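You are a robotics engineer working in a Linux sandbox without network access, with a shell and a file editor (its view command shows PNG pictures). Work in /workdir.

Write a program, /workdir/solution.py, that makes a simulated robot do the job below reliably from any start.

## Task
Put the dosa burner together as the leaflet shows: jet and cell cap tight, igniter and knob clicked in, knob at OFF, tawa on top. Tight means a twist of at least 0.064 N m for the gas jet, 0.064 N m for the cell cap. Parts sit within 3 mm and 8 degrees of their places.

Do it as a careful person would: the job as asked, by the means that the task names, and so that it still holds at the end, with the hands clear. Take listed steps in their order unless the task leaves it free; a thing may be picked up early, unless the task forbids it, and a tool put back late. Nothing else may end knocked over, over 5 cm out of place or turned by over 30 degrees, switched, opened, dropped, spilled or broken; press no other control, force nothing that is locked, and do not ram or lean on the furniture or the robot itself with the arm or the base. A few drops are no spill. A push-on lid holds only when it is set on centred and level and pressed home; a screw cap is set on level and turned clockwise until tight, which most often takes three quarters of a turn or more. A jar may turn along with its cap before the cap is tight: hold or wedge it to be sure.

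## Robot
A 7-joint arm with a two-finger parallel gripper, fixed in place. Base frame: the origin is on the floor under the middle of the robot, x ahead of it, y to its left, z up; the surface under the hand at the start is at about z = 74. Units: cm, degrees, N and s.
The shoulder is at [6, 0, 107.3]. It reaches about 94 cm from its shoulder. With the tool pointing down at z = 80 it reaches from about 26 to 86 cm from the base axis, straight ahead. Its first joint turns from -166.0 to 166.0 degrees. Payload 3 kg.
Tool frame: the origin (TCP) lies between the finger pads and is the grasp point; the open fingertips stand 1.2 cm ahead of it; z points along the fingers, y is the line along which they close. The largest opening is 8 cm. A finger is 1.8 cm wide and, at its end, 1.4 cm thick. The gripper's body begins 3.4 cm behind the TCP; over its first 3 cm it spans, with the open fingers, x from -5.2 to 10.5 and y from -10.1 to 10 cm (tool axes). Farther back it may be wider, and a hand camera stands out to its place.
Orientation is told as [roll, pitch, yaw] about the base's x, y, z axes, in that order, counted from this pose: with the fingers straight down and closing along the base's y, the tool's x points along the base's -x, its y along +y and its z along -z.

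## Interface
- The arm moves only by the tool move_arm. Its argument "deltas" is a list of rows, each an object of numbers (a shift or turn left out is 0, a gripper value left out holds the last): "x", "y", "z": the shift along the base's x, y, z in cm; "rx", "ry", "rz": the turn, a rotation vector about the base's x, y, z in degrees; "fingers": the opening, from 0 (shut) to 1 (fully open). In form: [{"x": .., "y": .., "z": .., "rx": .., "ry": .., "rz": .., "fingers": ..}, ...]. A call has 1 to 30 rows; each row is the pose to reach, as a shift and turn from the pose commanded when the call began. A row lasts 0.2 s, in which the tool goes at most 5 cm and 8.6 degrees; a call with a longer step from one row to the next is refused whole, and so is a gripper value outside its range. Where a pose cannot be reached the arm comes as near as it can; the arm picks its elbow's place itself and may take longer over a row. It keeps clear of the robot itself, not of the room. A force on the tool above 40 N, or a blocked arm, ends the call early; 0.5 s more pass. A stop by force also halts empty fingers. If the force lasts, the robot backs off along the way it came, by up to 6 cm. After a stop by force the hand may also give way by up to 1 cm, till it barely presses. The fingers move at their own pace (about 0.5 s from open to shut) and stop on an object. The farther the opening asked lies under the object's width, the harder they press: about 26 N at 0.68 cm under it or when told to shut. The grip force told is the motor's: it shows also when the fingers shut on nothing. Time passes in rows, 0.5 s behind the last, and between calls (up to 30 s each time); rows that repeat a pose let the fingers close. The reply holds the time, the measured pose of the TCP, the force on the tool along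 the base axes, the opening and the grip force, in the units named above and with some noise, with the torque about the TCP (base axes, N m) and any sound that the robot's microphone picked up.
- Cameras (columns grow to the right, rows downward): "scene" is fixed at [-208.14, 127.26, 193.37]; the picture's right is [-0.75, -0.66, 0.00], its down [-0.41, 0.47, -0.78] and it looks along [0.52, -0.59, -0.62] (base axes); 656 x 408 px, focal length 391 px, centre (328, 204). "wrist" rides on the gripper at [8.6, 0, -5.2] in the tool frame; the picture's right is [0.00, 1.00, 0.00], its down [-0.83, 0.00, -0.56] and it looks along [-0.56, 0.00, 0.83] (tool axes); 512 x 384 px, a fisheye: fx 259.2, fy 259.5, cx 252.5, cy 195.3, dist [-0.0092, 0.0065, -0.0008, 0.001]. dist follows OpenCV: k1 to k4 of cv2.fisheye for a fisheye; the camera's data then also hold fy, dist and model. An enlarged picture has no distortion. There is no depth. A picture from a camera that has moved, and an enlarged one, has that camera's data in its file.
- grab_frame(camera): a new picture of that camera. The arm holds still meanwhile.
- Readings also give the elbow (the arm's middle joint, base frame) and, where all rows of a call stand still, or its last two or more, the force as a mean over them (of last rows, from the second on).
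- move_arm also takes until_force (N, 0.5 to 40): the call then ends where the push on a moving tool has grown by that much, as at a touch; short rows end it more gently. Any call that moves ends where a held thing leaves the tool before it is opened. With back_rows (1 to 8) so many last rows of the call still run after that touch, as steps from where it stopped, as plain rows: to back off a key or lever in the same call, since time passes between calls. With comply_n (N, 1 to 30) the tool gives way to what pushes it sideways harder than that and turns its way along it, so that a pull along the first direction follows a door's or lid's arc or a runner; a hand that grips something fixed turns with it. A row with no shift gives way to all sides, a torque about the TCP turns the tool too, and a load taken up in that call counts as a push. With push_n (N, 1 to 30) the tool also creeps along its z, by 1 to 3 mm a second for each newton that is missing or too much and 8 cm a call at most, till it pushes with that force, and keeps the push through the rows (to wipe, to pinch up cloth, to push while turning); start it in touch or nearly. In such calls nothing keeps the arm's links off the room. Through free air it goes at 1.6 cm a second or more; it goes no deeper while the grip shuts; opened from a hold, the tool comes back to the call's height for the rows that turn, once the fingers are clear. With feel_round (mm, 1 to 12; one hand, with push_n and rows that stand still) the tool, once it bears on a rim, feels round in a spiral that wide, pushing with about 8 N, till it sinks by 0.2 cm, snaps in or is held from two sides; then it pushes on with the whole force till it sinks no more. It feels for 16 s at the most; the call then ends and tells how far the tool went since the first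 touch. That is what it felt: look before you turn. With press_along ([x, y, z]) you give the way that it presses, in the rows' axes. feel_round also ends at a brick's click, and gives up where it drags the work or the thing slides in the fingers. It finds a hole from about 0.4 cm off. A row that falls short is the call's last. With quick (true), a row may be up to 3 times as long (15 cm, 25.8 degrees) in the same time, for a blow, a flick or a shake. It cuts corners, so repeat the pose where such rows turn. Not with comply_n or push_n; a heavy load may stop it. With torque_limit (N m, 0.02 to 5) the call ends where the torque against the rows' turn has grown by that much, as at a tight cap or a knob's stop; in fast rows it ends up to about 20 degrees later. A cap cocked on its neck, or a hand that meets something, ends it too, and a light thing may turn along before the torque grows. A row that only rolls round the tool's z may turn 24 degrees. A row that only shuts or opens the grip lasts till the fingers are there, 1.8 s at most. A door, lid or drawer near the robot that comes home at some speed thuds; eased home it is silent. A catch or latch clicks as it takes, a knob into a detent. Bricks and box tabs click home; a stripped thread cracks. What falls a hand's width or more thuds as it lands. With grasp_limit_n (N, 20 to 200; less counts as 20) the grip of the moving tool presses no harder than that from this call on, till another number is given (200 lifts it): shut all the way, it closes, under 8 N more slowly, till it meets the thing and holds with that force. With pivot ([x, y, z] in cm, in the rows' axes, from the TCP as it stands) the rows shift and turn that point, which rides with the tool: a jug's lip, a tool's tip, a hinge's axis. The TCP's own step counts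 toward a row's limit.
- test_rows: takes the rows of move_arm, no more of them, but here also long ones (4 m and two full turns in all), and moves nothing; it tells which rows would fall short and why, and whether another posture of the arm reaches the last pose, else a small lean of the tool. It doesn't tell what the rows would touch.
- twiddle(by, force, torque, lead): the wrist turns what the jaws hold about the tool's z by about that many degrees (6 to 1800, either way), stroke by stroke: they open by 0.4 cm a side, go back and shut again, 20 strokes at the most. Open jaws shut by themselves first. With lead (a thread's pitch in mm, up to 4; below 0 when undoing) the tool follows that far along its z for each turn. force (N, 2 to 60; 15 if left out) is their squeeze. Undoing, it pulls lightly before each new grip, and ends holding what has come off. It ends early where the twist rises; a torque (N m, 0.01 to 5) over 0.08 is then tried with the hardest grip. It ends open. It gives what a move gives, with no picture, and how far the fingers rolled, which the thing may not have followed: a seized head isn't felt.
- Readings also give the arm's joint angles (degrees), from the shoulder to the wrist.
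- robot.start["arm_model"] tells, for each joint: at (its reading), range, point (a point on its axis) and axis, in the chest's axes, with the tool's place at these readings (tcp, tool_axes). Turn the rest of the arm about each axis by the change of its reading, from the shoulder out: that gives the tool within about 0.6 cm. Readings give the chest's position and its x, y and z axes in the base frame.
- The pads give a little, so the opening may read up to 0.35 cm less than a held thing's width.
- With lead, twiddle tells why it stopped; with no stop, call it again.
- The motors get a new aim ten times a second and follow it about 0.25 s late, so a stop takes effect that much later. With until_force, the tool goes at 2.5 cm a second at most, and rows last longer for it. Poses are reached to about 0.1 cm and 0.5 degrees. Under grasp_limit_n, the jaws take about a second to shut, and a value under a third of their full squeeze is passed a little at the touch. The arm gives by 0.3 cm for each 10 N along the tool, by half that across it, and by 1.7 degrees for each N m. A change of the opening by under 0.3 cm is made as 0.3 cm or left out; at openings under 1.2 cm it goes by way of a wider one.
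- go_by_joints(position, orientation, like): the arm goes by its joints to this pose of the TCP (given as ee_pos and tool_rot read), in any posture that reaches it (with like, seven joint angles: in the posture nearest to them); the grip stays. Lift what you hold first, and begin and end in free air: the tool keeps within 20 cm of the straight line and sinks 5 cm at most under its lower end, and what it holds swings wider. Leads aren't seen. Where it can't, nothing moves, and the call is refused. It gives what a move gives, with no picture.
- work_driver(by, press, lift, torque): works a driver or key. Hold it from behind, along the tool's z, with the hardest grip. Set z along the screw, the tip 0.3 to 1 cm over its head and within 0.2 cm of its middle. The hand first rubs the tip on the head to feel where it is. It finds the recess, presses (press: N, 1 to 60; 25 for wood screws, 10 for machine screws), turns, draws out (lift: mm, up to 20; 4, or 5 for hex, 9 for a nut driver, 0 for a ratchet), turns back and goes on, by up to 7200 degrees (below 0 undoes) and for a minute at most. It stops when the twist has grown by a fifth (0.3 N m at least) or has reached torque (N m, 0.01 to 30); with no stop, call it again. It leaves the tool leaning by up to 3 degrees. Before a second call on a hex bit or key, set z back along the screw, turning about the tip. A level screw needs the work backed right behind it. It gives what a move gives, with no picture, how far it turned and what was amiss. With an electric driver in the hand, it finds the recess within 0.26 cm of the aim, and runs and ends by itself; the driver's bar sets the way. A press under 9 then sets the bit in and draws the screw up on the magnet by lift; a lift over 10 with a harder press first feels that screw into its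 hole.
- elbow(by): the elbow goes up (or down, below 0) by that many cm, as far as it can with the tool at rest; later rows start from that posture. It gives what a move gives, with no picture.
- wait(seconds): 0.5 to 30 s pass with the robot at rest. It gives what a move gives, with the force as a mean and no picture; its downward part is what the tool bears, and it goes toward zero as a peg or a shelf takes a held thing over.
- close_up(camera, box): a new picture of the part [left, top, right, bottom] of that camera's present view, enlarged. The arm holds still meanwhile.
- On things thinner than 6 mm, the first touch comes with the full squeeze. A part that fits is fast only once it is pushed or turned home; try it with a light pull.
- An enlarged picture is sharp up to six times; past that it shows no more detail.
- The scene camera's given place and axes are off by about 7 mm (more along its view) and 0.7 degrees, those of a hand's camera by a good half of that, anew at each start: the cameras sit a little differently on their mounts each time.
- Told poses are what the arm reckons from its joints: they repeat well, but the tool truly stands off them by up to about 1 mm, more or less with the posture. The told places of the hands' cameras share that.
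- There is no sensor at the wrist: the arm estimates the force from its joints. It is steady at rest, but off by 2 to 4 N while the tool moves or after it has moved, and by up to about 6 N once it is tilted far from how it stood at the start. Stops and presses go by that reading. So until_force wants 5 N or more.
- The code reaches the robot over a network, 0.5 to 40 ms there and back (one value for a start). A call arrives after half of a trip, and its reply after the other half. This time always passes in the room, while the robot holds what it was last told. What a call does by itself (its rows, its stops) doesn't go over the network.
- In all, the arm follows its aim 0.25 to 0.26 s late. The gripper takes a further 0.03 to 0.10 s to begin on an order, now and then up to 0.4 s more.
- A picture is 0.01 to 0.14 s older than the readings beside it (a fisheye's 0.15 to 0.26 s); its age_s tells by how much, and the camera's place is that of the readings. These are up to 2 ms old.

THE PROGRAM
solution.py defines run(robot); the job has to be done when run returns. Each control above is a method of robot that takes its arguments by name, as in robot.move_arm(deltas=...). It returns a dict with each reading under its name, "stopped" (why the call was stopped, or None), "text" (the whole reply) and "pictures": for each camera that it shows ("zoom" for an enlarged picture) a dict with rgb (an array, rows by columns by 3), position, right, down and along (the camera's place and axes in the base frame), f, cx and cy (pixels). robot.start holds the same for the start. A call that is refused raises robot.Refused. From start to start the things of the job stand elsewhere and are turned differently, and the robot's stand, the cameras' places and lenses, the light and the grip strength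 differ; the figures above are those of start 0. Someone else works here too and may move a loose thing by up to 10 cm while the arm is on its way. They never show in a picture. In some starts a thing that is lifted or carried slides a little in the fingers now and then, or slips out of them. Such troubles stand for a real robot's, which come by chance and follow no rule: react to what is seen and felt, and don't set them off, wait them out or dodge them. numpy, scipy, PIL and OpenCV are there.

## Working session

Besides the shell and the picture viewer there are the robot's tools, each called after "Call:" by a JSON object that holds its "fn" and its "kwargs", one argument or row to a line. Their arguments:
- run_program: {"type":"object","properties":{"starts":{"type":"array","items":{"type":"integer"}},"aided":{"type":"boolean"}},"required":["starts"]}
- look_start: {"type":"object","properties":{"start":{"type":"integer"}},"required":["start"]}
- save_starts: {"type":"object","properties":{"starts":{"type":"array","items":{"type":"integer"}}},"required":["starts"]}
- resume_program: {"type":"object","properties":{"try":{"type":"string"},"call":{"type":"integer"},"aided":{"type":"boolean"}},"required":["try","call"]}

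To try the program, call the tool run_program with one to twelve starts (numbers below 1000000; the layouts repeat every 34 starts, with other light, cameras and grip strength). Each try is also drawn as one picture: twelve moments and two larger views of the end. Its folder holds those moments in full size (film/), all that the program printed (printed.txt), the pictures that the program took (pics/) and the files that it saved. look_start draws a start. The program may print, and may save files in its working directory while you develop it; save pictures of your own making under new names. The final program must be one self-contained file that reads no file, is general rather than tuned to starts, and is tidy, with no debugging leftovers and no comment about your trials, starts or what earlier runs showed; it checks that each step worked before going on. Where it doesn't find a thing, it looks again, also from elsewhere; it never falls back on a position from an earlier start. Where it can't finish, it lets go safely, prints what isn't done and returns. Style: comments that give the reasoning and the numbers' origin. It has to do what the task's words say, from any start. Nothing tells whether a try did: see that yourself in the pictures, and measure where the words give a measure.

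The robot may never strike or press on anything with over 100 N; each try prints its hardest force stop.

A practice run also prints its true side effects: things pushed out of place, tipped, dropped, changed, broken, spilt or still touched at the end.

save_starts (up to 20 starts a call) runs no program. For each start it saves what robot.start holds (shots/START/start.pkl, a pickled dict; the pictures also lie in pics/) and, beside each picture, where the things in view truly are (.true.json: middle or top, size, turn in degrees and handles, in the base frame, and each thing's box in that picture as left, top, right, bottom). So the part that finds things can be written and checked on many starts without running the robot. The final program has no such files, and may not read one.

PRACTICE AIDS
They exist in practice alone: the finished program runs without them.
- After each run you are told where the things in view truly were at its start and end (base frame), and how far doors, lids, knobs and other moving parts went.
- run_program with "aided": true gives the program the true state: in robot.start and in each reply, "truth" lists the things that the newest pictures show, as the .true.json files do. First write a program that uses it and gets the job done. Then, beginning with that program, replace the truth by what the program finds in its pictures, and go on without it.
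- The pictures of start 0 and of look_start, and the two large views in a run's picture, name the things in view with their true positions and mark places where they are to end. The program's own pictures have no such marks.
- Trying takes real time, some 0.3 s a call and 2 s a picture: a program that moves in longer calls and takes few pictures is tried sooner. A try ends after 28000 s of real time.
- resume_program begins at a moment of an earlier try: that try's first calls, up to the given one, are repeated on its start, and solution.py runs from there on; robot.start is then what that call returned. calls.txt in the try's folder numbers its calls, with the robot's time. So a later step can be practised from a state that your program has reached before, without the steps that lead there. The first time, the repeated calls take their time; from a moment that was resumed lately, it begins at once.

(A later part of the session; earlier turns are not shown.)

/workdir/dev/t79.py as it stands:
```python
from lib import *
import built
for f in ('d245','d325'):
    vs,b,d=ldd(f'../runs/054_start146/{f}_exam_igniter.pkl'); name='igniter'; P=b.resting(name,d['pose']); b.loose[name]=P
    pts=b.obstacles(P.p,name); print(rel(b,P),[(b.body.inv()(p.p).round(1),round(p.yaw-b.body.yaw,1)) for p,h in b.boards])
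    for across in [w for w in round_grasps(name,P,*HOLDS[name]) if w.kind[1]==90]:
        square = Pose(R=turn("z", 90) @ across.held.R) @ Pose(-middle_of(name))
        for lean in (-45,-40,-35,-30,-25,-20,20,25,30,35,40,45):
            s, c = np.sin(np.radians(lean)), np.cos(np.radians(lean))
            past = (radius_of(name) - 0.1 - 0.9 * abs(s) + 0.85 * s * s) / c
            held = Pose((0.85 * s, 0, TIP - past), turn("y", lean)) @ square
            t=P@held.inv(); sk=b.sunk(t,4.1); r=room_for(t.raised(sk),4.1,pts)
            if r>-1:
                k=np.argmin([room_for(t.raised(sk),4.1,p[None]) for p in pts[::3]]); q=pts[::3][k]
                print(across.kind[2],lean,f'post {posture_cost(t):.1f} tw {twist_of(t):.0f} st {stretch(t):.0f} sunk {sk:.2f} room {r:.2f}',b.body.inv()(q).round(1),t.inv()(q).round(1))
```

```bash
cd /workdir && cat dev/src/60_job.py
```

```text
# ---------------------------------------------------------------- knowing where things are

# Places in the body's frame from which wide pictures cover the table twice over.
LOOKOUTS = [(30, -5), (-30, -5), (0, -6), (15, -4), (-15, -4), (36, -16), (-36, -16), (24, 9), (-24, 9),
            (45, 5), (-45, 5), (0, -22), (0, 14)]


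class Bench:
    """What is known of the table, and the looks that keep it up to date."""

    def __init__(self, arm):
        self.arm, self.ahead = arm, azimuth(arm.tool.p)
        self.body = None
        self.doubtful = True    # the body has to be measured before it is relied on
        self.boards = []        # (pose, half size)
        self.holders = {}       # name of the part: pose of its holder
        self.loose = {}         # name: pose where the part was last seen or let go
        self.lost = {}          # name: spot near which it must be
        self.fitted = {}        # name: pose in the body's frame
        self.faint = set()      # parts that a whole search has missed; they may show badly in this light

    # -- what stands in the way of the hand or of the camera

    def seat(self, name, yaw=None):
        pose = self.body @ level((*SEATS[name].xy, SEATS[name].home), SEATS[name].yaw)
        return pose if yaw is None else level(pose.p, yaw)

    def landmarks(self):
        return BODY + [Placed(solid, at) for name, at in self.fitted.items() for solid in SHAPES[name]]

    def neighbours(self, *but):
        return [(SHAPES[other], pose) for other, pose in self.loose.items() if other not in but] + \
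               [(HOLDERS[other], pose) for other, pose in self.holders.items()]

    def things(self, name, spot):
        """All but the named part that may hide something near the spot."""
        return [(shape, pose) for shape, pose in self.neighbours(name) if np.linalg.norm((pose.p - spot)[:2]) < 24] + \
               [(CASE + (self.landmarks() if self.over_sheet(spot, 8) else []), self.body)]

    def obstacles(self, spot=None, *but):
        """Points on all but the named parts. Round a spot on the sheet its rim is left out, as the
        fingertips are meant to come close to the sheet there."""
        rim = self.body(SHEET_RIM)
        points = np.concatenate([pose(skin_of(shape)) for shape, pose in self.neighbours(*but)] +
                                [self.body(skin_of(self.landmarks()))])
        if spot is None:
            return np.r_[points, rim]
        if spot[2] > SHEET_Z - 4 and self.over_sheet(spot):
            rim = rim[np.linalg.norm((rim - spot)[:, :2], axis=1) > 5]
        return near(np.r_[points, rim, self.body(BOUNDS)], spot, 24)

    def over_sheet(self, points, margin=0.0):
        return np.linalg.norm(off_sheet(self.body.inv()(points)), axis=-1) < CORNER + margin

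    def ground(self, points, margin=0.0):
        """The height of the board or the table under these points."""
        on_board = [within(points, pose, np.negative(half), half, margin) for pose, half in self.boards]
        return np.where(np.any(on_board, axis=0), BOARD_Z, TABLE_Z)

    def sunk(self, tool, width):
        """How much higher the hand has to be to stay 1 mm above sheet, boards and table."""
        corners = tool(hand_corners(width))
        floor = np.where(self.over_sheet(corners, 0.2), SHEET_Z, self.ground(corners, 0.25))
        return max(0.0, float(np.max(floor + 0.1 - corners[:, 2])))

    def on_the_brink(self, name, pose):
        """Whether a part lies on its side within 1.5 cm of its board's edge."""
        spot = ground_under(name, pose)
        return abs(pose.tilt - 90) < 15 and abs(spot[2] - BOARD_Z) < 0.5 and self.ground(spot, -1.5) < BOARD_Z

    def resting(self, name, pose):
        """The pose with what is known of resting things put in: a part that is nearly level is level,
        and it lies on the table, a board or the sheet if it is nearly there."""
        off = wrap(pose.tilt, 90)
        if abs(off) > 4:
            return pose
        pose = nudged(pose, np.r_[0, 0, 0, unit(np.cross(pose.R[:, 2], UP)) * off], middle_of(name))
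        low = ground_under(name, pose)[2]
        floors = () if name in LONG and pose.tilt < 45 else (TABLE_Z, BOARD_Z, SHEET_Z)     # not in a holder
        return next((pose.raised(z - low) for z in floors if abs(z - low) < 0.25), pose)

    # -- getting about

    def travel(self, goal, width=None, load=None):
        """Up, across and down, no higher than it takes."""
        arm, start = self.arm, self.arm.aim
        points = self.obstacles(None, load and load.name)
        held = skin(load.name, load.pose) if load else np.zeros((1, 3))
        line = goal.p[:2] - start.p[:2]
        share = np.clip((points[:, :2] - start.p[:2]) @ line / (line @ line + 1e-9), 0, 1)
        aside = np.linalg.norm(points[:, :2] - start.p[:2] - share[:, None] * line, axis=1)
        top = points[aside < 3 + max(11, np.linalg.norm(held, axis=1).max()), 2].max(initial=BOARD_Z + 1.2)
        outline = np.r_[held, hand_corners(FULL_WIDTH)]
        z = top + 1.5 - min((outline @ tool.R[2]).min() for tool in [start] + path(start, goal, 22))
        ways = [pose.raised(z - pose.p[2]) for pose in (start, goal) if pose.p[2] < z]
        if width and start.p[2] < z:
            arm.move(ways.pop(0))       # the fingers open only when they are clear
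        arm.move(*ways, goal, width=width, speed=15.0 if load else 22.0)
        arm.rest()

    def viewpoint(self, name, targets, distance):
        """A tool pose from which the camera sees the targets from about this far, with few of them hidden."""
        spot = (targets.min(0) + targets.max(0)) / 2
        points, things = self.obstacles(spot), self.things(name, spot)
        best = np.inf, None
        for more, pitch, twist in product((0, 4, 8, 14), (0, 15, 30, -15), (0, 45, -45, 90, -90, 135, 180)):
            tool = aimed_at(spot, azimuth(spot) + twist, pitch, distance + more)
            cost = 2 * posture_cost(tool) + more / 10
            if cost < best[0] and all(reachable(side) and clearance(side, FULL_WIDTH, points) > 1.2
                                      for side in stereo(tool, 3)):
                cost += 4 * covered(tool(CAMERA.p), targets, things).mean()
                best = min(best, (cost, tool), key=lambda b: b[0])
        if best[1] is None:
            raise Trouble("the place is out of reach")
        return best[1]

    # -- the body

    def find_body(self):
        """Where it was last; else the hand looks round from high up, in a loop to both sides of its start."""
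        arm = self.arm
        arm.rise_to(100)
        if self.body and self.confirm_body(self.body):
            return
        confirm = self.confirm_body if self.body else self.calibrate
        for reach, aside in [*product([42], (0, 35, 70)), *product([56], (70, 35, 0, -35, -70)), (42, -70), (42, -35)]:
            heading = float(np.clip(self.ahead + aside, -150, 150))
            arm.head_for(tool_pose(SHOULDER + turn("z", heading) @ (reach, 0, 8), heading))
            arm.rest()
            for score, body in body_guesses(arm.picture(), self.landmarks())[:2]:
                if score > 0.35 and confirm(body):
                    return
        raise Trouble("the burner's body is not to be seen")

    def body_view(self, body, twist, pitch, distance, aside=0):
        """A close-up of boss, socket, tube and stem from one side, if the arm gets there."""
        tool = aimed_at(body((0, -6, 0)), body.yaw + 90 + twist, pitch, distance) @ Pose((0, aside, 0))
        if not reachable(tool):
            return []
        self.arm.move(tool)
        self.arm.rest()
        return [self.arm.close_up(body(MARKS), 2.5)]

    def confirm_body(self, body):
        """Fits the body closely. The round burner would fit at any turn, and the tawa may cover it,
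        so the fittings at the front decide."""
        views = self.body_view(body, 0, 0, 27)
        if not views:
            return False
        shape, others = self.landmarks(), [(SHAPES[name], self.loose[name]) for name in WIDE if name in self.loose]
        front = TUBE + STEM + [Placed(SHAPES[name][0], at) for name, at in self.fitted.items() if at.p[1] < 0]
        body = fitted_level(views, shape, body, 1.0, others)
        if support(views[0], shape, body, others)[0] < 0.25:
            body, least = fitted_level(views, front, body, 0.5, others), 0.4
        else:
            least = 0.2
        if support(views[0], front, body, others)[0] < least:
            return False
        for name, pose in self.loose.items():       # what lies on it has gone along
            if pose.p[2] > SHEET_Z - 4 and self.over_sheet(pose.p):
                self.loose[name] = body @ self.body.inv() @ pose
        self.body, self.doubtful = body, False
        return True

    def calibrate(self, body):
        """Views from several sides give the camera's true place on its mount, since its errors turn
        with the hand and the body's do not. Only sidesteps tell a twisted camera from a turned body.
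        True if the views agree."""
        views = self.body_view(body, 0, -25, 31) + self.body_view(body, 0, 20, 24)
        for twist, aside in product((-70, 0, 70, 140), (-8, 8)):
            views += self.body_view(body, twist, 0, 24, aside)
        if len(views) < 5:
            return False

        def sights(x):
            for view in views:
                view.remount(x[3:])
            return [(view, BODY, level(body.p + (x[0], x[1], 0), body.yaw + x[2]), ()) for view in views]

        # First each view finds the body by itself, then all edges are fitted together.
        spread = np.array([1, 1, 2, 0.5, 0.5, 0.5, 0.5, 0.5, 0.9])      # the mount's, from the robot's description
        seen = [view.project(body_in(view, body)(MARKS)) for view in views]
        x = least_squares(lambda x: np.r_[x / spread, np.ravel([view.project(pose(MARKS)) - uv for
                                                                (view, _, pose, _), uv in zip(sights(x), seen)]) / 2],
                          np.zeros(9), loss="soft_l1").x
        x = x + adjust(lambda step: sights(x + step), spread, np.repeat((0.6, 0.4, 0.3, 0.2, 0.1, 0.06), 2))
        if np.median([support(*sight)[0] for sight in sights(x)]) < 0.35:
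            return False
        self.body, self.doubtful = sights(x)[0][2], False
        self.arm.mount, self.arm.tint = x[3:], np.median([tint_of(view, self.body) for view in views], axis=0)
        return True

    def follow_body(self, views, others):
        """Follows the body's creep under twisting and pressing, from what close-ups show of it.
        It becomes doubtful if it should show there and does not."""
        shape = self.landmarks()
        if support(views[0], shape, self.body, others)[1] > 60:
            x = adjust(lambda x: [(view, shape, self.body.moved((*x, 0)), others) for view in views],
                       (0.15, 0.15), (0.4, 0.3, 0.2, 0.1, 0.07, 0.05, 0.03))
            if support(views[0], shape, self.body.moved((*x, 0)), others)[0] > 0.2:
                self.body = self.body.moved((*x, 0))
            else:
                self.doubtful = True

    # -- looking for loose parts

    def vacant(self, name, points, piled=False):
        """Which points the part can be at: on the table round the body, short of the leaflet, and not in
        the place of another part. The stand is an open frame, and what has fallen may lie on a flat part."""
        ok = within(points, self.body, (-54, -28), (54, LEAFLET_Y - 3.5))
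        for other, pose in self.loose.items():
            if other != name and "stand" not in (name, other) and not (piled and (name in WIDE or other in WIDE)):
                ok &= np.linalg.norm((points - pose(middle_of(other)))[..., :2], axis=-1) > radius_of(other) + 0.3
        return ok

    def spots(self, view, name, fallen=False):
        """(score, pose) of what looks like the part in a wide picture, best first."""
        grounds = (WOOD, GLOSSY_WOOD, CLOTH) + ((IRON, ENAMEL) if fallen else ())
        found = []
        for contrast, spot in patches(view, name, BOARD_Z, grounds,
                                      lambda grid: self.vacant(name, grid, fallen) & ~self.over_sheet(grid, -1.5), 4):
            sight = spot - view.camera.p        # along which it lies lower, if it is beside the boards
            found.append((contrast, spot + sight * (self.ground(spot) - BOARD_Z) / sight[2]))
        if fallen:
            found += patches(view, name, SHEET_Z, (STEEL, ENAMEL), lambda grid: self.over_sheet(grid), 2)
        for up in (-3, 3, 6) if fallen and name in WIDE else ():        # leaning on the body, or on top of the burner
            found += patches(view, name, SHEET_Z + up, (WOOD, CLOTH, STEEL), lambda grid: self.over_sheet(grid, 8), 1)
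        ways = flat_ways(name) if fallen else plain_ways(name)
        fits = [(contrast, identify([view], name, spot, 1.2, ways, self.things(name, spot)))
                for contrast, spot in found]
        if fallen and name not in WIDE:
            fits += [(0.3, fit) for fit in self.on_burner(view, name)]
        return sorted(((fit.merit * np.sqrt(contrast), fit.pose) for contrast, fit in fits), key=lambda f: -f[0])

    def on_burner(self, view, name):
        """The best fit on or round the burner, if any. It goes by edges, as a dark part makes no patch on the pan."""
        spots = self.body(np.r_[[UP * skin_of(self.landmarks())[:, 2].max()], dots(5.2, 0.3, 8)])
        fits = [identify([view], name, spot, 2.5, flat_ways(name), self.things(name, spot))
                for spot in spots[view.shows(spots)]]
        fits = [fit for fit in fits if fit.weight > PROMISING and not self.shows_through(view, name, fit.pose)]
        return fits and [best_of(fits)]

    def overview(self, x, y, distance=36):
        """A wide picture of the table round a place in the body's frame; from 36 cm a whole board fits in."""
        spot = self.body((x, y, BOARD_Z - SHEET_Z))
        self.arm.untangle()
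        self.travel(self.viewpoint(None, spot + dots(2, 0.5), distance), FULL_WIDTH)
        return self.arm.picture()

    def survey(self):
        """Both boards. The surest finds take their places first, so that none passes for another part."""
        views = []
        for x, half in BOARDS:
            view = self.overview(x, -4)
            rough = rectangles(view, BOARD_Z, WOOD, half, self.body.yaw + np.arange(-16, 17, 2), 1)
            self.boards += [(fitted_level([view], [rectangle(*half)], pose, 1.0), half) for pose in rough]
            views.append(view)
        # Chance scores 0.02 at most for a wide part and 0.2 for a small one, which then gets a close look.
        for names, least, sure in ((WIDE, 0.05, 0.05), (SEATS, 0.3, 0.3), (SEATS, 0.045, 0.22)):
            found = [(score * (0.5 if name == "igniter" else 1), name, pose)      # any highlight is white
                     for name in names if name not in self.loose
                     for view in views for score, pose in self.spots(view, name) if score > least]
            for score, name, pose in sorted(found, key=lambda f: -f[0]):
                if name not in self.loose and self.vacant(name, pose(middle_of(name))):
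                    self.loose[name] = pose
                    if score < sure:
                        with suppress(Trouble):
                            self.examine(name, pose, expected=False)
        for name in SEATS:      # all of them now, as each is in the way of its neighbours
            if name not in self.loose:
                self.search(name, self.body.p)

    def guesses(self, name, spot):
        """Poses that a part missed at this spot may have. Lost right over its seat, it has most likely
        fallen in. Then come wide pictures of the spot and of places all over the table, nearest first."""
        x, y, _ = self.body.inv()(spot)
        if name in self.lost and np.linalg.norm(np.subtract((x, y), SEATS[name].xy)) < 3:
            yield self.seat(name)
        offered = []
        for place in [(x, y, 26)] + sorted(LOOKOUTS, key=lambda p: np.hypot(p[0] - x, p[1] - y)):
            with suppress(Trouble):     # a place may be out of reach
                fresh = [pose for score, pose in self.spots(self.overview(*place), name, True)
                         if score > 0.05 and all(np.linalg.norm(pose.p - other.p) > 1.5 for other in offered)]
                offered += fresh[:2]
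                yield from fresh[:2]

    def search(self, name, spot):
        """A close look at one guess after the other. Returns the close-ups of the part, or None."""
        for guess in self.guesses(name, spot):
            with suppress(Trouble):
                views = self.examine(name, guess, expected=False)
                if views:
                    return views
            self.lose(name, spot)
        self.lose(name, spot)
        return None

    def locate(self, name):
        """The part's pose and two close-ups of it."""
        views = name in self.loose and self.examine(name, self.loose[name])
        views = views or self.search(name, self.lost.get(name, self.body.p))
        if not views:
            raise Missing("it is nowhere to be seen")
        return self.loose[name], views

    def lose(self, name, spot):
        self.loose.pop(name, None)
        self.lost[name] = spot

    # -- looking closely

    def examine(self, name, guess, expected=True, again=True):
        """Close-ups of a guess from two places, which together tell the height. Returns them if it is there."""
        arm, self.loose[name] = self.arm, guess
        distance = max(17, 8 + 2 * radius_of(name))
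        points = skin(name, guess)
        views = []
        for tool in stereo(self.viewpoint(name, points[::len(points) // 24], distance), 3):
            self.travel(tool, FULL_WIDTH)
            views.append(arm.close_up(points, 1.8))
        wide = arm.picture()
        strength, count = support(wide, self.landmarks() + SHEET, self.body, self.neighbours())
        seated = np.linalg.norm(guess(middle_of(name)) - self.seat(name)(middle_of(name))) < 1.2
        if seated:
            self.follow_body(views, [(SHAPES[name], guess)])
        if again and (self.doubtful or count > 80 and strength < 0.15):
            self.find_body()
            return self.examine(name, self.loose[name], expected, again=False)
        self.review(wide, name)
        fit = self.fit_near(name, views, guess, seated)
        if name in self.faint:
            fit = Fit(1.25 * fit.merit, 1.25 * fit.weight, fit.pose)
        # Little may show of a part that has just been put in its seat, so less proof will do there.
        if seated and expected:
            there = fit.merit > STILL_THERE
        else:
            there = fit.merit > FOUND and not self.shows_through(views[0], name, fit.pose) and \
                (expected or self.credible(name, fit))
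        if not there:
            self.lose(name, guess.p)
            return None
        self.loose[name] = fit.pose
        self.note_holder(name, wide)
        return views

    def fit_near(self, name, views, guess, seated):
        """The guess itself, the ways of lying flat, and if none is convincing, the ways of leaning on something."""
        others, spot = self.things(name, guess.p), ground_under(name, guess)
        guesses = [guess] + [self.seat(name, guess.yaw).raised(h) for h in (0, 0.3, 0.6, 0.9) if seated]
        fits = [judged(views, name, refined(views, name, pose, NEARLY, 0.3, others), others) for pose in guesses]
        fits.append(identify(views, name, spot, 1.2, flat_ways(name), others))
        enough = FOUND if seated else SURE
        if likeliest_of(fits).merit < enough:
            fits += [identify(views, name, spot + UP * up, 1.5, leaning_ways(name), others) for up in (0, 1.2)]
        found = ground_under(name, likeliest_of(fits).pose)
        if abs(found[2] - spot[2]) > 0.3:       # a search at the wrong height ends near the pose, not at it
            fits.append(identify(views, name, found, 0.8, flat_ways(name), others))
        fit = likeliest_of(fits)
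        if name in PITCH_MM and abs(wrap(fit.pose.tilt, 180)) < UPRIGHT and not seated:
            return right_way_up(views, name, fit, others)
        promising = name in WIDE or radius_of(name) > 2 and fit.weight > PROMISING
        return climbed(views, name, fit, others) if promising and fit.merit < enough else fit

    def credible(self, name, fit):
        """A search offers chance many places and poses, most of all for a leaning igniter, which any highlight
        resembles, and for the jet among the other brass. The tawa and a cell in its tube show few edges, but
        nothing is like them."""
        common = name == "jet" or name == "igniter" and abs(wrap(fit.pose.tilt, 90)) > 3
        least = {"tawa": 0, "cell": PROMISING}.get(name, BEYOND_CHANCE + 0.85 * common)
        return fit.weight > least and self.vacant(name, fit.pose(middle_of(name)), piled=True)

    def shows_through(self, view, name, pose):
        """Whether the burner's edges that the part would hide are plainly there. Then it is the burner
        itself that looks like the part, as the pan's collar looks like the cup."""
        (whole, n), (rest, m) = (support(view, self.landmarks(), self.body, front)
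                                 for front in ((), [(SHAPES[name], pose)]))
        return n - m > 12 and (whole * n - rest * m) / (n - m) > 0.45

    def review(self, view, but):
        """Checks the other parts that a wide picture shows, and follows those that have been moved."""
        for name in sorted(set(self.loose) - {but}, key=radius_of, reverse=True):
            pose = self.loose[name]
            others, middle = self.things(name, pose.p), pose(middle_of(name))[None]
            if np.linalg.norm((middle - view.camera.p)[0, :2]) > 22 or not view.shows(middle, 12)[0] \
                    or covered(view.camera.p, middle, others)[0]:
                continue
            old = judged([view], name, refined([view], name, pose, (0.3, 0.3, 0.1, 0, 0, 3), 0.4, others), others).merit
            for score, new in self.spots(view, name)[:1] if old < FOUND else []:
                if score > 0.15 and np.linalg.norm(new.p - pose.p) < 14 \
                        and judged([view], name, new, others).merit > old + 0.1:
                    self.loose[name] = new

    def note_holder(self, name, view):
        """A long part stands in its holder or has fallen near it; the fingers must miss the holder."""
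        pose = self.loose[name]
        if name in HOLDERS and name not in self.holders and abs(ground_under(name, pose)[2] - BOARD_Z) < 0.6:
            spot = Pose((*pose(middle_of(name))[:2], BOARD_Z))
            if pose.tilt > 45:
                spot = best_shift(view, HOLDERS[name], spot, 6.5, 0.1)[1]
                if support(view, HOLDERS[name], spot, [(SHAPES[name], pose)])[0] < 0.3:
                    return
            self.holders[name] = spot
```

```bash
cd /workdir && sed -n 1,290p dev/src/70_work.py
```

```text
# ---------------------------------------------------------------- choosing a grasp and where to go with it

TURNING_SPOT = (0, -12.3, 0)    # on the sheet's front edge, where the camera can hang lower than the sheet
DETOUR = 2.0                    # the cost of laying a part there and taking it afresh
CLEARING = 2.5                  # the cost of moving another part out of the way first
HOPELESS = 16.0                 # from this cost on, any grasp will do that gets a part to the turning spot


class Load(NamedTuple):
    name: str
    pose: Pose          # in the tool frame
    width: float


def let_go_height(load):
    """The fingertips stay 0.2 above the cell's tube, so a hand that holds it low lets it go sooner."""
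    tips = load.pose.inv()(hand_corners(load.width)[:8])[:, 2].min()
    return max(SEATS[load.name].let_go, 0.9 - tips) if load.name == "cell" else SEATS[load.name].let_go


def quarters(pose):
    """0 for a part that stands, 1 for one that lies, 2 for one on its head."""
    return int((pose.tilt + 40) // 90)


def much_alike(a, b):
    """Whether two poses are within 1 cm and 20 degrees of each other."""
    return np.linalg.norm(a.p - b.p) < 1 and np.linalg.norm(to_rotvec(a.R @ b.R.T)) < 20


class Planner:
    """Goals are (cost, pose of the part)."""

    def __init__(self, bench):
        self.arm, self.bench = bench.arm, bench
        self.missed = []        # tool poses at which a grasp failed
        self.cleared = []       # the parts that were moved out of the way
        self.turns = []         # (name, quarters before, quarters after) of what was laid on the turning spot

    def seatings(self, load):
        """Every pose in which the part is right. The hand is judged a little higher up, as the holds
        are made to bring the fingertips close to the seat."""
        seat, step = SEATS[load.name], PERIOD[load.name][0] if load.name in PERIOD else 7.5
        return [(0, self.bench.body @ level((*seat.xy, let_go_height(load) + 0.6), seat.yaw + yaw))
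                for yaw in np.arange(0, 360, step)]

    def layings(self, load, now):
        """Poses on the turning spot for a part that is taken at the pose now. The hand leans 45 degrees
        either way, so each visit can turn the part a quarter further towards standing. Failing all
        that, it is laid there as it was."""
        name, spot = load.name, self.bench.body(TURNING_SPOT)
        goals = [(30, stood(name, level((0, 0, 0), yaw) @ now, spot)) for yaw in range(0, 360, 15)]
        rights_itself = np.degrees(np.arctan2(radius_of(name), middle_of(name)[2])) - 8
        there = np.linalg.norm(ground_under(name, now) - spot) < 2.5
        for twist, pitch in product(range(-96, 200, 8), range(-45, 46, 15)):
            pose = tool_pose(spot, azimuth(spot) + twist, pitch) @ load.pose
            tilt = pose.tilt
            rest = 0 if tilt < rights_itself else 90 if abs(tilt - 90) < 12 else 180 if tilt > 168 else None
            # The wrist manages the next lean best along a line 16 degrees to the left of the arm's.
            askew = (rest == 90) * abs(wrap(foot_bearing(pose) - azimuth(spot) - 16, 360 if name in LONG else 180))
            if rest is not None and rest < now.tilt + 45 and askew < 10:
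                repeats = self.turns.count((name, quarters(now), quarters(pose)))
                no_gain = (there and abs(rest - now.tilt) < 20) + repeats
                unsteady = name in LONG and rest == 0
                goals.append((DETOUR + rest / 30 + abs(tilt - rest) / 20 + askew / 40 + 2 * no_gain + 8 * unsteady,
                              stood(name, pose, spot)))
        return goals

    def parkings(self, name, now, blocked=None):
        """The roomiest places on the boards for a part as it rests, if possible a hand's half
        length from the part that it blocks. They keep 5 cm from the edges."""
        flat = now if quarters(now) else level(now.p, now.yaw)
        spots = np.array([board((x, y, 0)) for board, half in self.bench.boards
                          for x in np.arange(5 - half[0], half[0] - 5, 1.5)
                          for y in np.arange(5 - half[1], half[1] - 5, 1.5)])
        outline = (skin(name, flat) - ground_under(name, flat))[::9, :2]
        things = cKDTree(self.bench.obstacles(None, name)[:, :2])
        space = np.minimum(things.query(spots[:, None, :2] + outline)[0].min(1),
                           things.query(spots[:, :2])[0] - radius_of(name))
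        ease = np.minimum(space, 10)
        if blocked is not None:
            ease = np.minimum(ease, np.linalg.norm(spots[:, None, :2] + outline - blocked[:2], axis=-1).min(1) - 8)
        costs = np.linalg.norm(spots - now.p, axis=1) / 40 - ease / 3
        return [(costs[i], stood(name, level((0, 0, 0), yaw) @ flat, spots[i]))
                for i in [i for i in np.argsort(costs) if space[i] > 0.8][:6]
                for yaw in range(0, 360, 360 if name == "tawa" else 15)]

    def on_spot(self, name):
        """Another part that takes up the turning spot, or None."""
        return next((other for other, pose in self.bench.loose.items()
                     if other != name and len(near(skin(other, pose), self.bench.body(TURNING_SPOT), 3.5))), None)

    def hand_cost(self, tool, width, points):
        """A hand that would touch the ground may stay higher; the pads bear well up to 0.2 and barely at 0.4."""
        sunk = self.bench.sunk(tool, width)
        if sunk > 0.42:
            return np.inf
        return 2 * sunk + 16 * max(0, sunk - 0.2) + room_cost(room_for(tool.raised(sunk), width, points))

    def best_goal(self, load, goals):
        """The cost and the pose of the goal that suits the hand best."""
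        options = [(cost + posture_cost(pose @ load.pose.inv()), pose) for cost, pose in goals]
        best, points = (np.inf, None), {}
        for cost, pose in sorted(options, key=lambda option: option[0]):
            if cost < best[0]:
                tool, place = pose @ load.pose.inv(), tuple(np.round(pose.p / 4))
                if place not in points:
                    points[place] = self.bench.obstacles(pose.p, load.name)
                cost += self.hand_cost(tool, load.width + 0.9, points[place])
                if cost < best[0] and self.arm.manages(tool):
                    best = cost, pose
        return best

    def best_grasp(self, name, pose, way_on, without=None, choice=grasps):
        """The cost, the grasp that costs least here and on its way on together, and whether that way
        leads to the seat. way_on(load, seats) gives the last two for a kind of grasp."""
        points = self.bench.obstacles(pose.p, name, without)
        options = [(grasp.cost + posture_cost(grasp.tool(pose)), grasp) for grasp in choice(name, pose)]
        best, onward = (np.inf, None, None), {}
        for cost, grasp in sorted(options, key=lambda option: option[0]):
            if cost + onward.get(grasp.kind, (0,))[0] >= best[0]:
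                continue
            tool = grasp.tool(pose)
            cost += self.hand_cost(tool, grasp.opening, points)
            cost += 1.5 * sum(much_alike(tool, other) for other in self.missed if not without)
            if cost < best[0] and grasp.kind not in onward:
                onward[grasp.kind] = way_on(Load(name, grasp.held, grasp.width), grasp.seats)
            if cost < best[0] and cost + onward[grasp.kind][0] < best[0] and self.arm.manages(tool):
                best = cost + onward[grasp.kind][0], grasp, onward[grasp.kind][1]
        return best

    def plan(self, name, pose, due):
        """The grasp, whether it leads to the seat, and another part that is better moved first, or None."""
        def way_on(load, seats):
            straight = self.best_goal(load, self.seatings(load))[0] if seats and due else np.inf
            if straight < DETOUR or name in WIDE:
                return straight, True
            detour = self.best_goal(load, self.layings(load, pose))[0]
            return min(straight, detour), straight < detour

        cost, grasp, to_seat = self.best_grasp(name, pose, way_on)
        if cost > HOPELESS and name not in WIDE:
            rough = self.best_grasp(name, pose, lambda *_: (0, False), choice=rough_grasps)[1]
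            cost, grasp, to_seat = (HOPELESS, rough, False) if rough else (cost, grasp, to_seat)
        blocker = self.on_spot(name) if grasp and not to_seat else None
        for other, at in self.bench.loose.items() if cost > CLEARING else ():
            if other != name and len(near(skin(other, at), pose.p, 14)):
                cleared = self.best_grasp(name, pose, way_on, other)[0] + CLEARING * (1 + self.cleared.count(other))
                if cleared < cost:
                    cost, blocker = cleared, other
        if not grasp and not blocker:
            raise Trouble("the hand cannot get at it")
        return grasp, to_seat, blocker


# ---------------------------------------------------------------- putting it together

TOUCH = 6.0     # N; the force reading is off by up to 4 N on the move
TIGHT = 0.1     # N m; half as much again as the 0.064 asked, and still within the jaws' friction
# A screwed part has 0.5 mm of play, and feeling round with it would drag the body. It is set down
# lightly at the middle and then at six places round it, till it sinks to where its thread starts.
PECKS = np.r_[[0 * UP], dots(0.09, 0, 6)]
PRESSES = (15, 23, 30)      # N; push fits take 5 to 25, so no harder than it takes
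# How far a part may be off its seat: sideways and too high (cm), tilted and turned (degrees). The task
# allows 0.3 and 8; a third of that is kept for the error of seeing unless corrections bring no gain.
CAREFUL, ASKED = (0.2, 0.22, 5, 5), (0.3, 0.3, 8, 8)


class Job:
    def __init__(self, robot):
        self.arm = Arm(robot)
        self.bench = Bench(self.arm)
        self.planner = Planner(self.bench)
        self.load = None
        self.goes = Counter()   # at each open step
        self.failed = False     # the last step went wrong
        self.shaken = False     # a heavy part has had a mishap since the loose fits were looked at
        self.fast = set()       # screwed parts that are tight and clicked ones that have clicked
        self.clicks = 0         # the count of snaps when the present part was taken
        self.doubted = 0 * UP   # where a part last failed to show from above
        self.hollow = ["cup", "ring"]       # those that have not been looked under

    # -- taking and letting go

    def pick(self, name, pose, views, grasp):
        arm, bench = self.arm, self.bench
        tool = grasp.tool(pose)
        self.planner.missed.append(tool)        # till it has worked
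        # A second look from just above shows that it is still there. The tawa is too big to show from so near.
        above = 6.0 if name == "tawa" else 2.0 + skin(name, pose)[:, 2].max() - tool((0, 0, TIP))[2]
        bench.travel(tool.moved(above * way_out(tool)), grasp.opening)
        view, others = arm.close_up(skin(name, pose), 1.2), bench.things(name, pose.p)
        pose = refined([*views, view], name, pose, (0.2, 0.2, 0.2, 1, 1, 2), 0.3, others)
        # What has been found at the same place again is there, however badly it shows from above.
        if judged([view], name, pose, others).merit < STILL_THERE and np.linalg.norm(pose.p - self.doubted) > 0.3:
            self.doubted = pose.p
            raise Trouble("it is no longer where it was")
        pose = bench.loose[name] = bench.resting(name, pose)
        tool = grasp.tool(pose)
        goal = tool.raised(min(0.4, bench.sunk(tool, grasp.opening)))
        arm.move(goal.moved((above - 1) * way_out(goal)), speed=5)
        if arm.lower(above - 1, TOUCH, 2.5, way_out(goal)):
            if arm.tool.p[2] > goal.p[2] + 0.3:
                raise Trouble("a finger met something on its way down")
            arm.move(arm.aim.raised(0.15), speed=2)
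        arm.settle()
        # Shutting centres the part between the fingers; along the pads it stays as it is.
        held = grasp.held.moved(arm.tool.inv()(tool.p) * (1, 0, 1))
        if name == "tawa":      # it swings 0.07 away from the hand before its handle bears
            held = held @ Pose((-0.07, 0, 0))
        arm.grip(0)
        arm.wait()
        # Only a grasp that leads into the seat has to be exact; the others are followed by a fresh look.
        if abs(arm.width - grasp.width) > (0.3 if grasp.seats else 0.2 + 0.2 * grasp.width):
            shut = arm.width
            arm.grip(max(grasp.opening, shut + 0.6))
            raise Trouble(f"the fingers shut to {shut:.1f} cm, not {grasp.width:.1f}")
        self.planner.missed.pop()
        self.load, self.clicks = Load(name, held, arm.width), arm.clicks
        self.fast.discard(name)
        # What lies against the body's wall comes away from it as it rises.
        low = skin(name, pose)[skin(name, pose)[:, 2] < SHEET_Z - 1]
        walled = (name != "cell" or pose.tilt > 45) and bench.over_sheet(low, 0.8).any()
        wall = min(bench.body(SHEET_RIM), key=lambda point: np.linalg.norm(point - pose.p))
        away = unit((pose(middle_of(name)) - wall) * (1, 1, 0)) if walled else 0 * UP
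        self.lift(2 * UP + 1.5 * away)

    def lift(self, shift):
        """Takes the load up a little and weighs it. A part that has caught in its seat brings along
        the body, which bears on the hand with 12 N; of the parts only the tawa weighs over 2 N."""
        arm, start, name = self.arm, self.arm.aim, self.load.name
        seated = self.faults(name, arm.tool @ self.load.pose)[0] < 1.5
        arm.move(start.moved(shift), speed=4)
        arm.wait()
        if seated and name != "tawa" and arm.burden > 6:
            arm.move(start, speed=2)
            self.release()
            self.fast |= {name} & set(CLICKED)
            self.bench.doubtful = True
            raise Trouble("it has caught in its seat")

    def release(self):
        """Opens just enough to be free, and rises till the fingers are above the part."""
        arm, load = self.arm, self.load
        pose = self.bench.loose[load.name] = arm.tool @ load.pose
        self.load = None
        arm.grip(load.width + 0.9)
        arm.rest()
        arm.move(arm.aim.raised(max(2, 2.5 + skin(load.name, pose)[:, 2].max() - arm.aim.p[2])), speed=6)

    def set_down(self, pose):
        """Lays what is held on a surface and lets go."""
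        self.bench.travel((pose @ self.load.pose.inv()).raised(2), load=self.load)
        self.arm.lower(2.5, TOUCH, 1.5)
        self.release()

    def put_aside(self):
        """To the turning spot, more upright if that can be; a wide part goes back to a board."""
        load, planner = self.load, self.planner
        before = self.bench.loose[load.name]
        if load.name in WIDE or planner.on_spot(load.name):
            return self.set_down(planner.best_goal(load, planner.parkings(load.name, before))[1] or before)
        pose = planner.best_goal(load, planner.layings(load, before))[1] or before
        self.set_down(pose)
        planner.turns.append((load.name, quarters(before), quarters(pose)))

    def clear_away(self, name, blocked):
        """Moves a part that is in the hand's way to the spot blocked."""
        bench, planner = self.bench, self.planner
        planner.cleared.append(name)
        pose, views = bench.locate(name)
        pose = bench.resting(name, pose)
        goals = planner.parkings(name, pose, blocked)
        grasp = planner.best_grasp(name, pose, lambda load, _: (planner.best_goal(load, goals)[0] + 4, False))[1]
        if not grasp:
            raise Trouble(f"the {name} is in the way and cannot be moved")
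        self.pick(name, pose, views, grasp)
        self.set_down(planner.best_goal(self.load, goals)[1] or pose)

    def uncover(self, name):
        """A part that is nowhere to be seen may have got under the flange or into the bore of a hollow
        one. The nearer of these is moved, and the next search begins at its place."""
        bench = self.bench
        self.goes[name] += 5        # three whole searches are enough
        hollow = [other for other in self.hollow if other in bench.loose]
        if not hollow:
            bench.faint.add(name)
            raise Trouble("it is nowhere to be seen")
```

```bash
cd /workdir && sed -n 290,550p dev/src/70_work.py
```

```text
            raise Trouble("it is nowhere to be seen")
        other = min(hollow, key=lambda other: np.linalg.norm(bench.loose[other].p - bench.lost[name]))
        self.hollow.remove(other)
        bench.lost[name] = bench.loose[other].p
        self.clear_away(other, bench.lost[name])

    def recover(self):
        """After a step has failed: gets clear, and frees the hand or finds what has left it."""
        arm, bench, load = self.arm, self.bench, self.load
        arm.wait()
        arm.aim = arm.tool
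        self.shaken |= bool(load) and load.name in WIDE
        if load and arm.width < load.width - 0.35:
            bench.lose(load.name, (arm.tool @ load.pose).p)
            self.load = None
        arm.rise_to(min(arm.aim.p[2] + 4, 100))
        if not self.load or load.name not in WIDE:      # a wide part is not swung about
            arm.untangle()
            if bench.doubtful:
                bench.find_body()
        if self.load:
            self.put_aside()
        elif load:
            bench.search(load.name, bench.lost[load.name])

    # -- seating

    def sight_in(self):
        """One close-up of the held part over its seat. Both are measured in the same picture,
        so what is left of the camera's error drops out."""
        arm, bench, load = self.arm, self.bench, self.load
        name, seat = load.name, SEATS[load.name]
        view = arm.close_up(np.r_[skin(name, arm.tool @ load.pose), bench.body([(*seat.xy, max(0, seat.home))])], 1.2)
        held = in_hand(view, name, load.pose)
        if held is None:
            raise Trouble("it does not show in the fingers as it should")
        self.load = load._replace(pose=held)
        bench.follow_body([view], [(SHAPES[name], arm.tool @ held)])
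        if bench.doubtful:
            raise Trouble("the body is not where it was")

    def insert(self):
        """Brings the held part down into its seat."""
        arm, bench, name = self.arm, self.bench, self.load.name
        seat = SEATS[name]
        goal = self.planner.best_goal(self.load, self.planner.seatings(self.load))[1]
        if goal is None:
            raise Trouble("the hand cannot bring it to its seat like this")
        yaw = (bench.body.inv() @ goal).yaw

        def tool_at(height):
            return bench.body @ level((*seat.xy, height), yaw) @ self.load.pose.inv()

        def foot():
            return (arm.tool @ self.load.pose).p[2] - SHEET_Z

        bench.travel(tool_at(seat.entry + 1.2), load=self.load)
        for _ in range(3):
            if name != "tawa":      # its handle blinds the camera
                self.sight_in()
            # A part is screwed on about the tool's own axis, and between strokes the jaws must find it again.
            held = self.load.pose
            askew = held.tilt < 176.5 or abs(held.p[0]) > 0.15 or held.p[2] > TIP + HOLDS[name][0] + 0.35
            if name in PITCH_MM and askew:
                raise Trouble("it sits too askew in the fingers to be screwed on")
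            depth = let_go_height(self.load)
            deep_enough = depth + 0.1 if name in PITCH_MM else max(depth + 0.4, seat.entry - 0.3)
            for aside in PECKS if name in PITCH_MM else PECKS[:1]:
                arm.move(tool_at(seat.entry + 0.5) @ Pose(aside), speed=3)
                arm.settle()
                touched = arm.lower(seat.entry + 0.5 - depth + (0 if name in LONG else 0.5), TOUCH)
                if touched and foot() > (seat.entry + depth) / 2 and name not in (*PITCH_MM, "stand", "tawa"):
                    arm.follow([arm.aim] * 5, push_n=9, feel_round=2, press_along=[0, 0, -1])
                    arm.wait()
                if foot() < deep_enough or name == "tawa":
                    return
                self.lift(UP * (seat.entry + 0.6 - foot()))
            self.lift(UP * 0.6)
        raise Trouble("it does not go in")

    def reach_round(self, name, pose, yaw):
        """Brings the open fingers round a part that stands on its thread or stem."""
        tips, width = HOLDS[name]
        tool = tool_pose(self.bench.seat(name).p * (1, 1, 0) + UP * (pose.p[2] + tips + TIP), yaw)
        self.bench.travel(tool.raised(3), width + 1.2)
        if self.arm.lower(3, TOUCH, 2):
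            raise Trouble("a finger met something on its way down")

    def tighten(self, name):
        """With the fingers round a screwed part: clockwise till the twist rises. That takes about three
        turns, so a rise that comes sooner has to come twice."""
        arm, turned = self.arm, 0
        self.load, self.bench.loose[name] = None, self.bench.seat(name)
        if name in self.fast:       # tight yet not down: it is cocked and has to start again
            self.fast.remove(name)
            arm.call("twiddle", by=-720, force=30, lead=-PITCH_MM[name])
        for _ in range(8):          # whole turns keep the wrist off its stop
            reply = arm.call("twiddle", by=360, force=15, torque=TIGHT, lead=PITCH_MM[name])
            turned += reply["fingers rolled"]
            if reply["stopped"] and (turned > 900 or reply["fingers rolled"] < 45):
                break
        arm.move(arm.aim.raised(6), speed=6, width=HOLDS[name][1] + 1.4)
        if "twist" not in (reply["stopped"] or ""):
            raise Trouble("it does not get tight")
        self.fast.add(name)

    def press(self, name, pose):
        """Presses a part home with the fingertips. The igniter's electrode passes between them."""
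        arm, (height, opening) = self.arm, CLICKED[name]
        tool = tool_pose(pose(UP * height) + UP * TIP, self.bench.body.yaw + 90)
        self.bench.travel(tool.raised(2), opening)
        arm.move(tool.raised(0.9), speed=4)
        arm.settle()
        if not arm.lower(1.5, TOUCH):
            raise Trouble("the fingers found nothing to press")
        before = arm.clicks
        for force in PRESSES:
            if arm.clicks == before:
                arm.follow([arm.aim] * 6, push_n=force)
        arm.move(arm.aim.raised(4), speed=5)
        arm.rest()
        if arm.clicks == self.clicks:
            raise Trouble("it does not click")
        self.fast.add(name)

    def turn_off(self, pose):
        """Turns the knob on its stem till its mark is at OFF."""
        arm, bench = self.arm, self.bench
        self.reach_round("knob", pose, pose.yaw + 90)
        arm.grip(0)
        arm.follow(path(arm.aim, tool_pose(arm.aim.p, bench.body.yaw + 90), 4), torque_limit=0.3)
        arm.grip(HOLDS["knob"][1] + 1.2)
        arm.move(arm.aim.raised(4), speed=6)
        bench.loose["knob"] = bench.seat("knob")

    # -- the steps

    def faults(self, name, pose):
        """How far a part is off its seat: sideways and too high (cm), tilted and turned (degrees)."""
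        seat, at = SEATS[name], self.bench.body.inv() @ pose
        turned = abs(wrap(at.yaw - seat.yaw, PERIOD[name][0])) if name in PERIOD else 0
        return np.array([np.linalg.norm(at(middle_of(name))[:2] - seat.xy), at.p[2] - seat.home, at.tilt, turned])

    def advance(self, name):
        """Looks at the part and takes it one step further. True once it is seen to be right."""
        bench = self.bench
        try:
            pose, views = bench.locate(name)
        except Missing:
            return self.uncover(name)
        if 0.3 < self.faults(name, pose)[0] < 1.2 and pose.tilt < 5:     # or has the body slid, and the part with it?
            bench.find_body()
            bench.loose[name] = pose
        off, tolerance = self.faults(name, pose), CAREFUL if self.goes[name] <= 5 else ASKED
        # All but stand and tawa nest with under 1 mm of play once they are down. What seems more is
        # the body's creep, which cannot be followed where a part hides its own seat.
        creep = np.array([0 if name in ("stand", "tawa") else 0.4, 0, 0, 0])
        if np.all(off - creep < tolerance) and (name in self.fast or name not in (*PITCH_MM, *CLICKED)):
            bench.fitted[name] = level((*SEATS[name].xy, SEATS[name].home), wrap(pose.yaw - bench.body.yaw))
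            del bench.loose[name], self.goes[name]
            return True
        # What is fast is never pulled at: the body would come along.
        fast = name in self.fast and off[0] < 1 and off[2] < 20
        if name == "knob" and fast and off[3] > tolerance[3]:
            self.turn_off(pose)
        elif name in CLICKED and (fast or np.all(off < (0.35, 0.5, 10, 8))):
            self.press(name, pose)
        elif name in PITCH_MM and (fast or np.all(off < (0.25, 0.75, 6, 1))):
            self.reach_round(name, pose, bench.body.yaw + 90)
            self.tighten(name)
        else:
            self.carry(name, pose, views)
        return False

    def carry(self, name, pose, views, due=True):
        """From where it is to its seat, or to the turning spot if it has to be taken afresh or is not due."""
        pose = self.bench.resting(name, pose)
        grasp, to_seat, blocker = self.planner.plan(name, pose, due)
        if blocker:
            return self.clear_away(blocker, pose.p)
        self.pick(name, pose, views, grasp)
        if not to_seat:
            return self.put_aside()
        self.insert()
        if name in PITCH_MM:
            return self.tighten(name)
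        self.release()
        self.bench.loose[name] = self.bench.seat(name, self.bench.loose[name].yaw)

    def secure(self, name):
        """A part that lies on its board's brink rolls off at the first jolt, perhaps to where no finger
        reaches. It waits on the turning spot instead. True once it is safe."""
        pose, views = self.bench.locate(name)
        if not self.bench.on_the_brink(name, pose):
            return True
        self.carry(name, pose, views, due=False)
        return False

    def reopen(self):
        """A heavy part may have knocked what can be shifted or turned. Those steps count as open
        again, so that they get another look, once the tawa is out of the way."""
        bench = self.bench
        if "tawa" in bench.loose and len(near(skin("tawa", bench.loose["tawa"]), bench.body.p, 9.5)):
            return self.clear_away("tawa", None)
        for name in {"top", "knob", "stand"} & set(bench.fitted):
            bench.loose[name] = bench.body @ bench.fitted.pop(name)
        self.shaken = False

    def open_steps(self):
        return [name for name in SEATS if name not in self.bench.fitted]

    def attempt(self, name, step):
        """One go at step(name), after tidying up what the last one has left. True if it is done."""
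        self.goes[name] += 1
        try:
            if self.failed:
                self.recover()
            self.arm.untangle()
            if self.bench.doubtful:
                self.bench.find_body()
            self.failed = False
            return self.reopen() if self.shaken else step(name)
        except Trouble as trouble:
            print(f"{name}: {trouble}")
            self.failed = True
            self.goes[name] += 5 * isinstance(trouble, Missing)
            return False

    def assemble(self):
        """The leaflet's steps in their order. A part on its head takes five goes. Sixteen leave room
        for mishaps, and a few more are allowed while things go well."""
        self.bench.find_body()
        self.bench.survey()
        while self.goes["igniter"] < 4:
            if self.attempt("igniter", self.secure):
                break
        self.goes.clear()
        while self.open_steps() and self.goes[self.open_steps()[0]] < (16 if self.failed else 22):
            self.attempt(self.open_steps()[0], self.advance)

    def leave(self):
        """Whatever has happened, the hand ends empty and well above the table."""
        if self.load:       # back to where it was taken
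            self.set_down(self.bench.loose[self.load.name])
        self.arm.rise_to(108)


def run(robot):
    job = Job(robot)
    for stage in (job.assemble, job.leave):
        try:
            stage()
        except Trouble as trouble:
            print(trouble)
    print(f"not done: {', '.join(job.open_steps())}" if job.open_steps() else "the burner is assembled")
```

```bash
cd /workdir && grep -n "BEYOND_CHANCE\|^PROMISING\|^FOUND\|^SURE\|^STILL_THERE" dev/src/*.py | head; cd dev && timeout 500 python3 t79.py
```

```text
dev/src/35_search.py:6:SURE, FOUND, STILL_THERE = 0.42, 0.27, 0.14
dev/src/35_search.py:8:PROMISING, BEYOND_CHANCE = 2.4, 3.0
dev/src/60_job.py:371:        least = {"tawa": 0, "cell": PROMISING}.get(name, BEYOND_CHANCE + 0.85 * common)
[-14.81  10.76  -6.67] tilt 90.0 yaw 100.6 [(array([28.3,  0.8, -6.2]), -6.5), (array([-31. ,   0. ,  -6.2]), -5.0)]
0 -45 post 1.2 tw -88 st 69 sunk 6.32 room 0.24 [-8.  10.9  0. ] [-0.6  0.6 -8.7]
0 -40 post 1.1 tw -88 st 69 sunk 5.71 room 0.24 [-8.  10.9  0. ] [-1.4  0.6 -8.6]
0 -35 post 1.0 tw -88 st 68 sunk 5.31 room 0.20 [-12.    5.5   0. ] [ 1.9 -4.  -5.6]
0 -30 post 0.8 tw -88 st 68 sunk 5.20 room 0.26 [-12.    5.5   0. ] [ 1.4 -4.  -5.8]
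0 -25 post 0.7 tw -88 st 67 sunk 3.97 room -0.14 [-12.    5.5   0. ] [ 0.8 -4.  -5.9]
0 -20 post 0.6 tw -88 st 67 sunk 3.44 room -0.11 [-12.    5.5   0. ] [ 0.3 -4.  -6. ]
0 20 post 0.6 tw -88 st 67 sunk 1.96 room 0.09 [-12.   -0.9   0. ] [ -2.6 -10.3  -5.2]
0 25 post 0.7 tw -88 st 67 sunk 1.02 room 0.32 [-12.   -0.9   0. ] [ -3.  -10.3  -4.9]
0 30 post 0.8 tw -88 st 67 sunk 1.02 room 0.19 [-26.6   9.5  -5.7] [10.1  2.6 -5.9]
0 35 post 1.0 tw -88 st 67 sunk 1.62 room 0.08 [-26.6   9.5  -5.7] [ 9.6  2.6 -6.7]
0 40 post 1.1 tw -88 st 68 sunk 2.60 room 0.08 [-26.6   9.5  -5.7] [ 8.9  2.6 -7.5]
0 45 post 1.2 tw -88 st 68 sunk 3.57 room -0.26 [-30.4   4.2  -0.4] [  7.8  -1.9 -15.3]
180 -45 post 1.2 tw 92 st 68 sunk 0.81 room -0.01 [-18.7   0.3  -3.7] [-2.6  7.9 -5.3]
180 -40 post 1.1 tw 92 st 68 sunk 0.79 room 0.43 [-18.3  -0.5  -3.7] [-2.8  8.7 -5. ]
180 -35 post 1.0 tw 92 st 67 sunk 1.02 room 1.05 [-12.    5.5   0. ] [ 4.8  4.  -3.6]
180 -30 post 0.9 tw 92 st 67 sunk 1.02 room 0.69 [-12.   -0.9   0. ] [ 3.5 10.3 -4.6]
180 -25 post 0.7 tw 92 st 67 sunk 1.02 room 0.32 [-12.   -0.9   0. ] [ 3.  10.3 -4.9]
180 -20 post 0.6 tw 92 st 67 sunk 1.96 room 0.09 [-12.   -0.9   0. ] [ 2.6 10.3 -5.2]
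180 20 post 0.6 tw 92 st 67 sunk 4.92 room 0.15 [-3.3 10.9  0. ] [ 8.7  0.2 -9.3]
180 25 post 0.7 tw 92 st 67 sunk 5.89 room 0.19 [-3.3 10.9  0. ] [  7.8   0.2 -10. ]
180 30 post 0.9 tw 92 st 68 sunk 6.88 room 0.19 [-3.3 10.9  0. ] [  6.9   0.2 -10.6]
180 35 post 1.0 tw 92 st 68 sunk 7.87 room 0.14 [-3.3 10.9  0. ] [  6.    0.2 -11.1]
180 40 post 1.1 tw 92 st 69 sunk 8.85 room 0.15 [-3.3 10.9  0. ] [  5.    0.2 -11.6]
180 45 post 1.2 tw 92 st 69 sunk 9.82 room 0.16 [-3.3 10.9  0. ] [  3.9   0.2 -12. ]
[-14.84  10.79  -6.67] tilt 90.0 yaw 100.6 [(array([28.3,  0.8, -6.2]), -6.5), (array([-31. ,   0. ,  -6.2]), -5.0)]
0 -45 post 1.2 tw -88 st 69 sunk 6.32 room 0.24 [-7.5 10.9  0. ] [-1.   0.5 -9. ]
0 -40 post 1.1 tw -88 st 69 sunk 5.71 room 0.24 [-7.5 10.9  0. ] [-1.8  0.5 -8.9]
0 -35 post 1.0 tw -88 st 68 sunk 5.31 room 0.22 [-12.    4.5   0. ] [ 2.  -5.  -5.5]
0 -30 post 0.8 tw -88 st 68 sunk 4.53 room -0.05 [-12.   6.   0.] [ 1.3 -3.5 -5.8]
0 -25 post 0.7 tw -88 st 67 sunk 3.97 room -0.12 [-12.   6.   0.] [ 0.7 -3.5 -6. ]
0 -20 post 0.6 tw -88 st 67 sunk 3.44 room -0.09 [-12.   6.   0.] [ 0.2 -3.5 -6. ]
0 20 post 0.6 tw -88 st 67 sunk 1.96 room 0.12 [-12.   -0.3   0. ] [-2.7 -9.8 -5.1]
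0 25 post 0.7 tw -88 st 67 sunk 1.02 room 0.35 [-12.   -0.3   0. ] [-3.1 -9.8 -4.8]
0 30 post 0.8 tw -88 st 67 sunk 1.02 room 0.15 [-26.6   9.5  -5.7] [10.1  2.6 -5.9]
0 35 post 1.0 tw -88 st 68 sunk 1.62 room 0.06 [-26.6   9.5  -5.7] [ 9.6  2.6 -6.7]
0 40 post 1.1 tw -88 st 68 sunk 2.60 room 0.10 [-26.6   9.5  -5.7] [ 8.9  2.6 -7.5]
0 45 post 1.2 tw -88 st 68 sunk 3.57 room -0.24 [-30.4   4.2  -0.4] [  7.8  -1.9 -15.3]
180 -45 post 1.2 tw 92 st 68 sunk 0.81 room 0.00 [-18.7   0.3  -3.7] [-2.5  7.9 -5.3]
180 -40 post 1.1 tw 92 st 68 sunk 0.79 room 0.43 [-18.3  -0.5  -3.7] [-2.8  8.8 -5. ]
180 -35 post 1.0 tw 92 st 68 sunk 1.02 room 1.07 [-12.   6.   0.] [ 4.9  3.5 -3.5]
180 -30 post 0.9 tw 92 st 67 sunk 1.02 room 0.71 [-12.   -0.3   0. ] [ 3.6  9.8 -4.5]
180 -25 post 0.7 tw 92 st 67 sunk 1.02 room 0.35 [-12.   -0.3   0. ] [ 3.1  9.8 -4.8]
180 -20 post 0.6 tw 92 st 67 sunk 1.96 room 0.12 [-12.   -0.3   0. ] [ 2.7  9.8 -5.1]
180 20 post 0.6 tw 92 st 67 sunk 4.92 room 0.15 [-2.7 10.9  0. ] [ 9.2  0.4 -9.5]
180 25 post 0.7 tw 92 st 67 sunk 5.89 room 0.18 [-2.7 10.9  0. ] [  8.3   0.4 -10.2]
180 30 post 0.9 tw 92 st 68 sunk 6.88 room 0.18 [-2.7 10.9  0. ] [  7.4   0.4 -10.8]
180 35 post 1.0 tw 92 st 68 sunk 7.87 room 0.12 [-2.7 10.9  0. ] [  6.4   0.4 -11.4]
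180 40 post 1.1 tw 92 st 69 sunk 8.85 room 0.17 [-2.7 10.9  0. ] [  5.4   0.4 -11.9]
180 45 post 1.2 tw 92 st 69 sunk 9.82 room 0.14 [-4.4 10.9  0. ] [  3.2   0.1 -11.2]
```

```bash
cd /workdir && sed -n 1,14p dev/src/35_search.py
```

```text
# ---------------------------------------------------------------- finding things

# Merits: a part at its true pose reaches 0.3 to 0.8, another thing 0.25 at best, a bare surface 0.1.
SURE, FOUND, STILL_THERE = 0.42, 0.27, 0.14
# Weights: a part in plain view reaches 3.5 to 10, chance seldom 2.4 and at most 3.
PROMISING, BEYOND_CHANCE = 2.4, 3.0


def likeness(colours, colour):
    """1 for the colour itself, falling off gently, so that a highlight or a shadow still counts."""
    off = (colours - colour[:3]) / np.array([colour[3], colour[3], colour[4]])
    return 1 / (1 + 0.5 * np.sum(off ** 2, axis=-1)) ** 2
```

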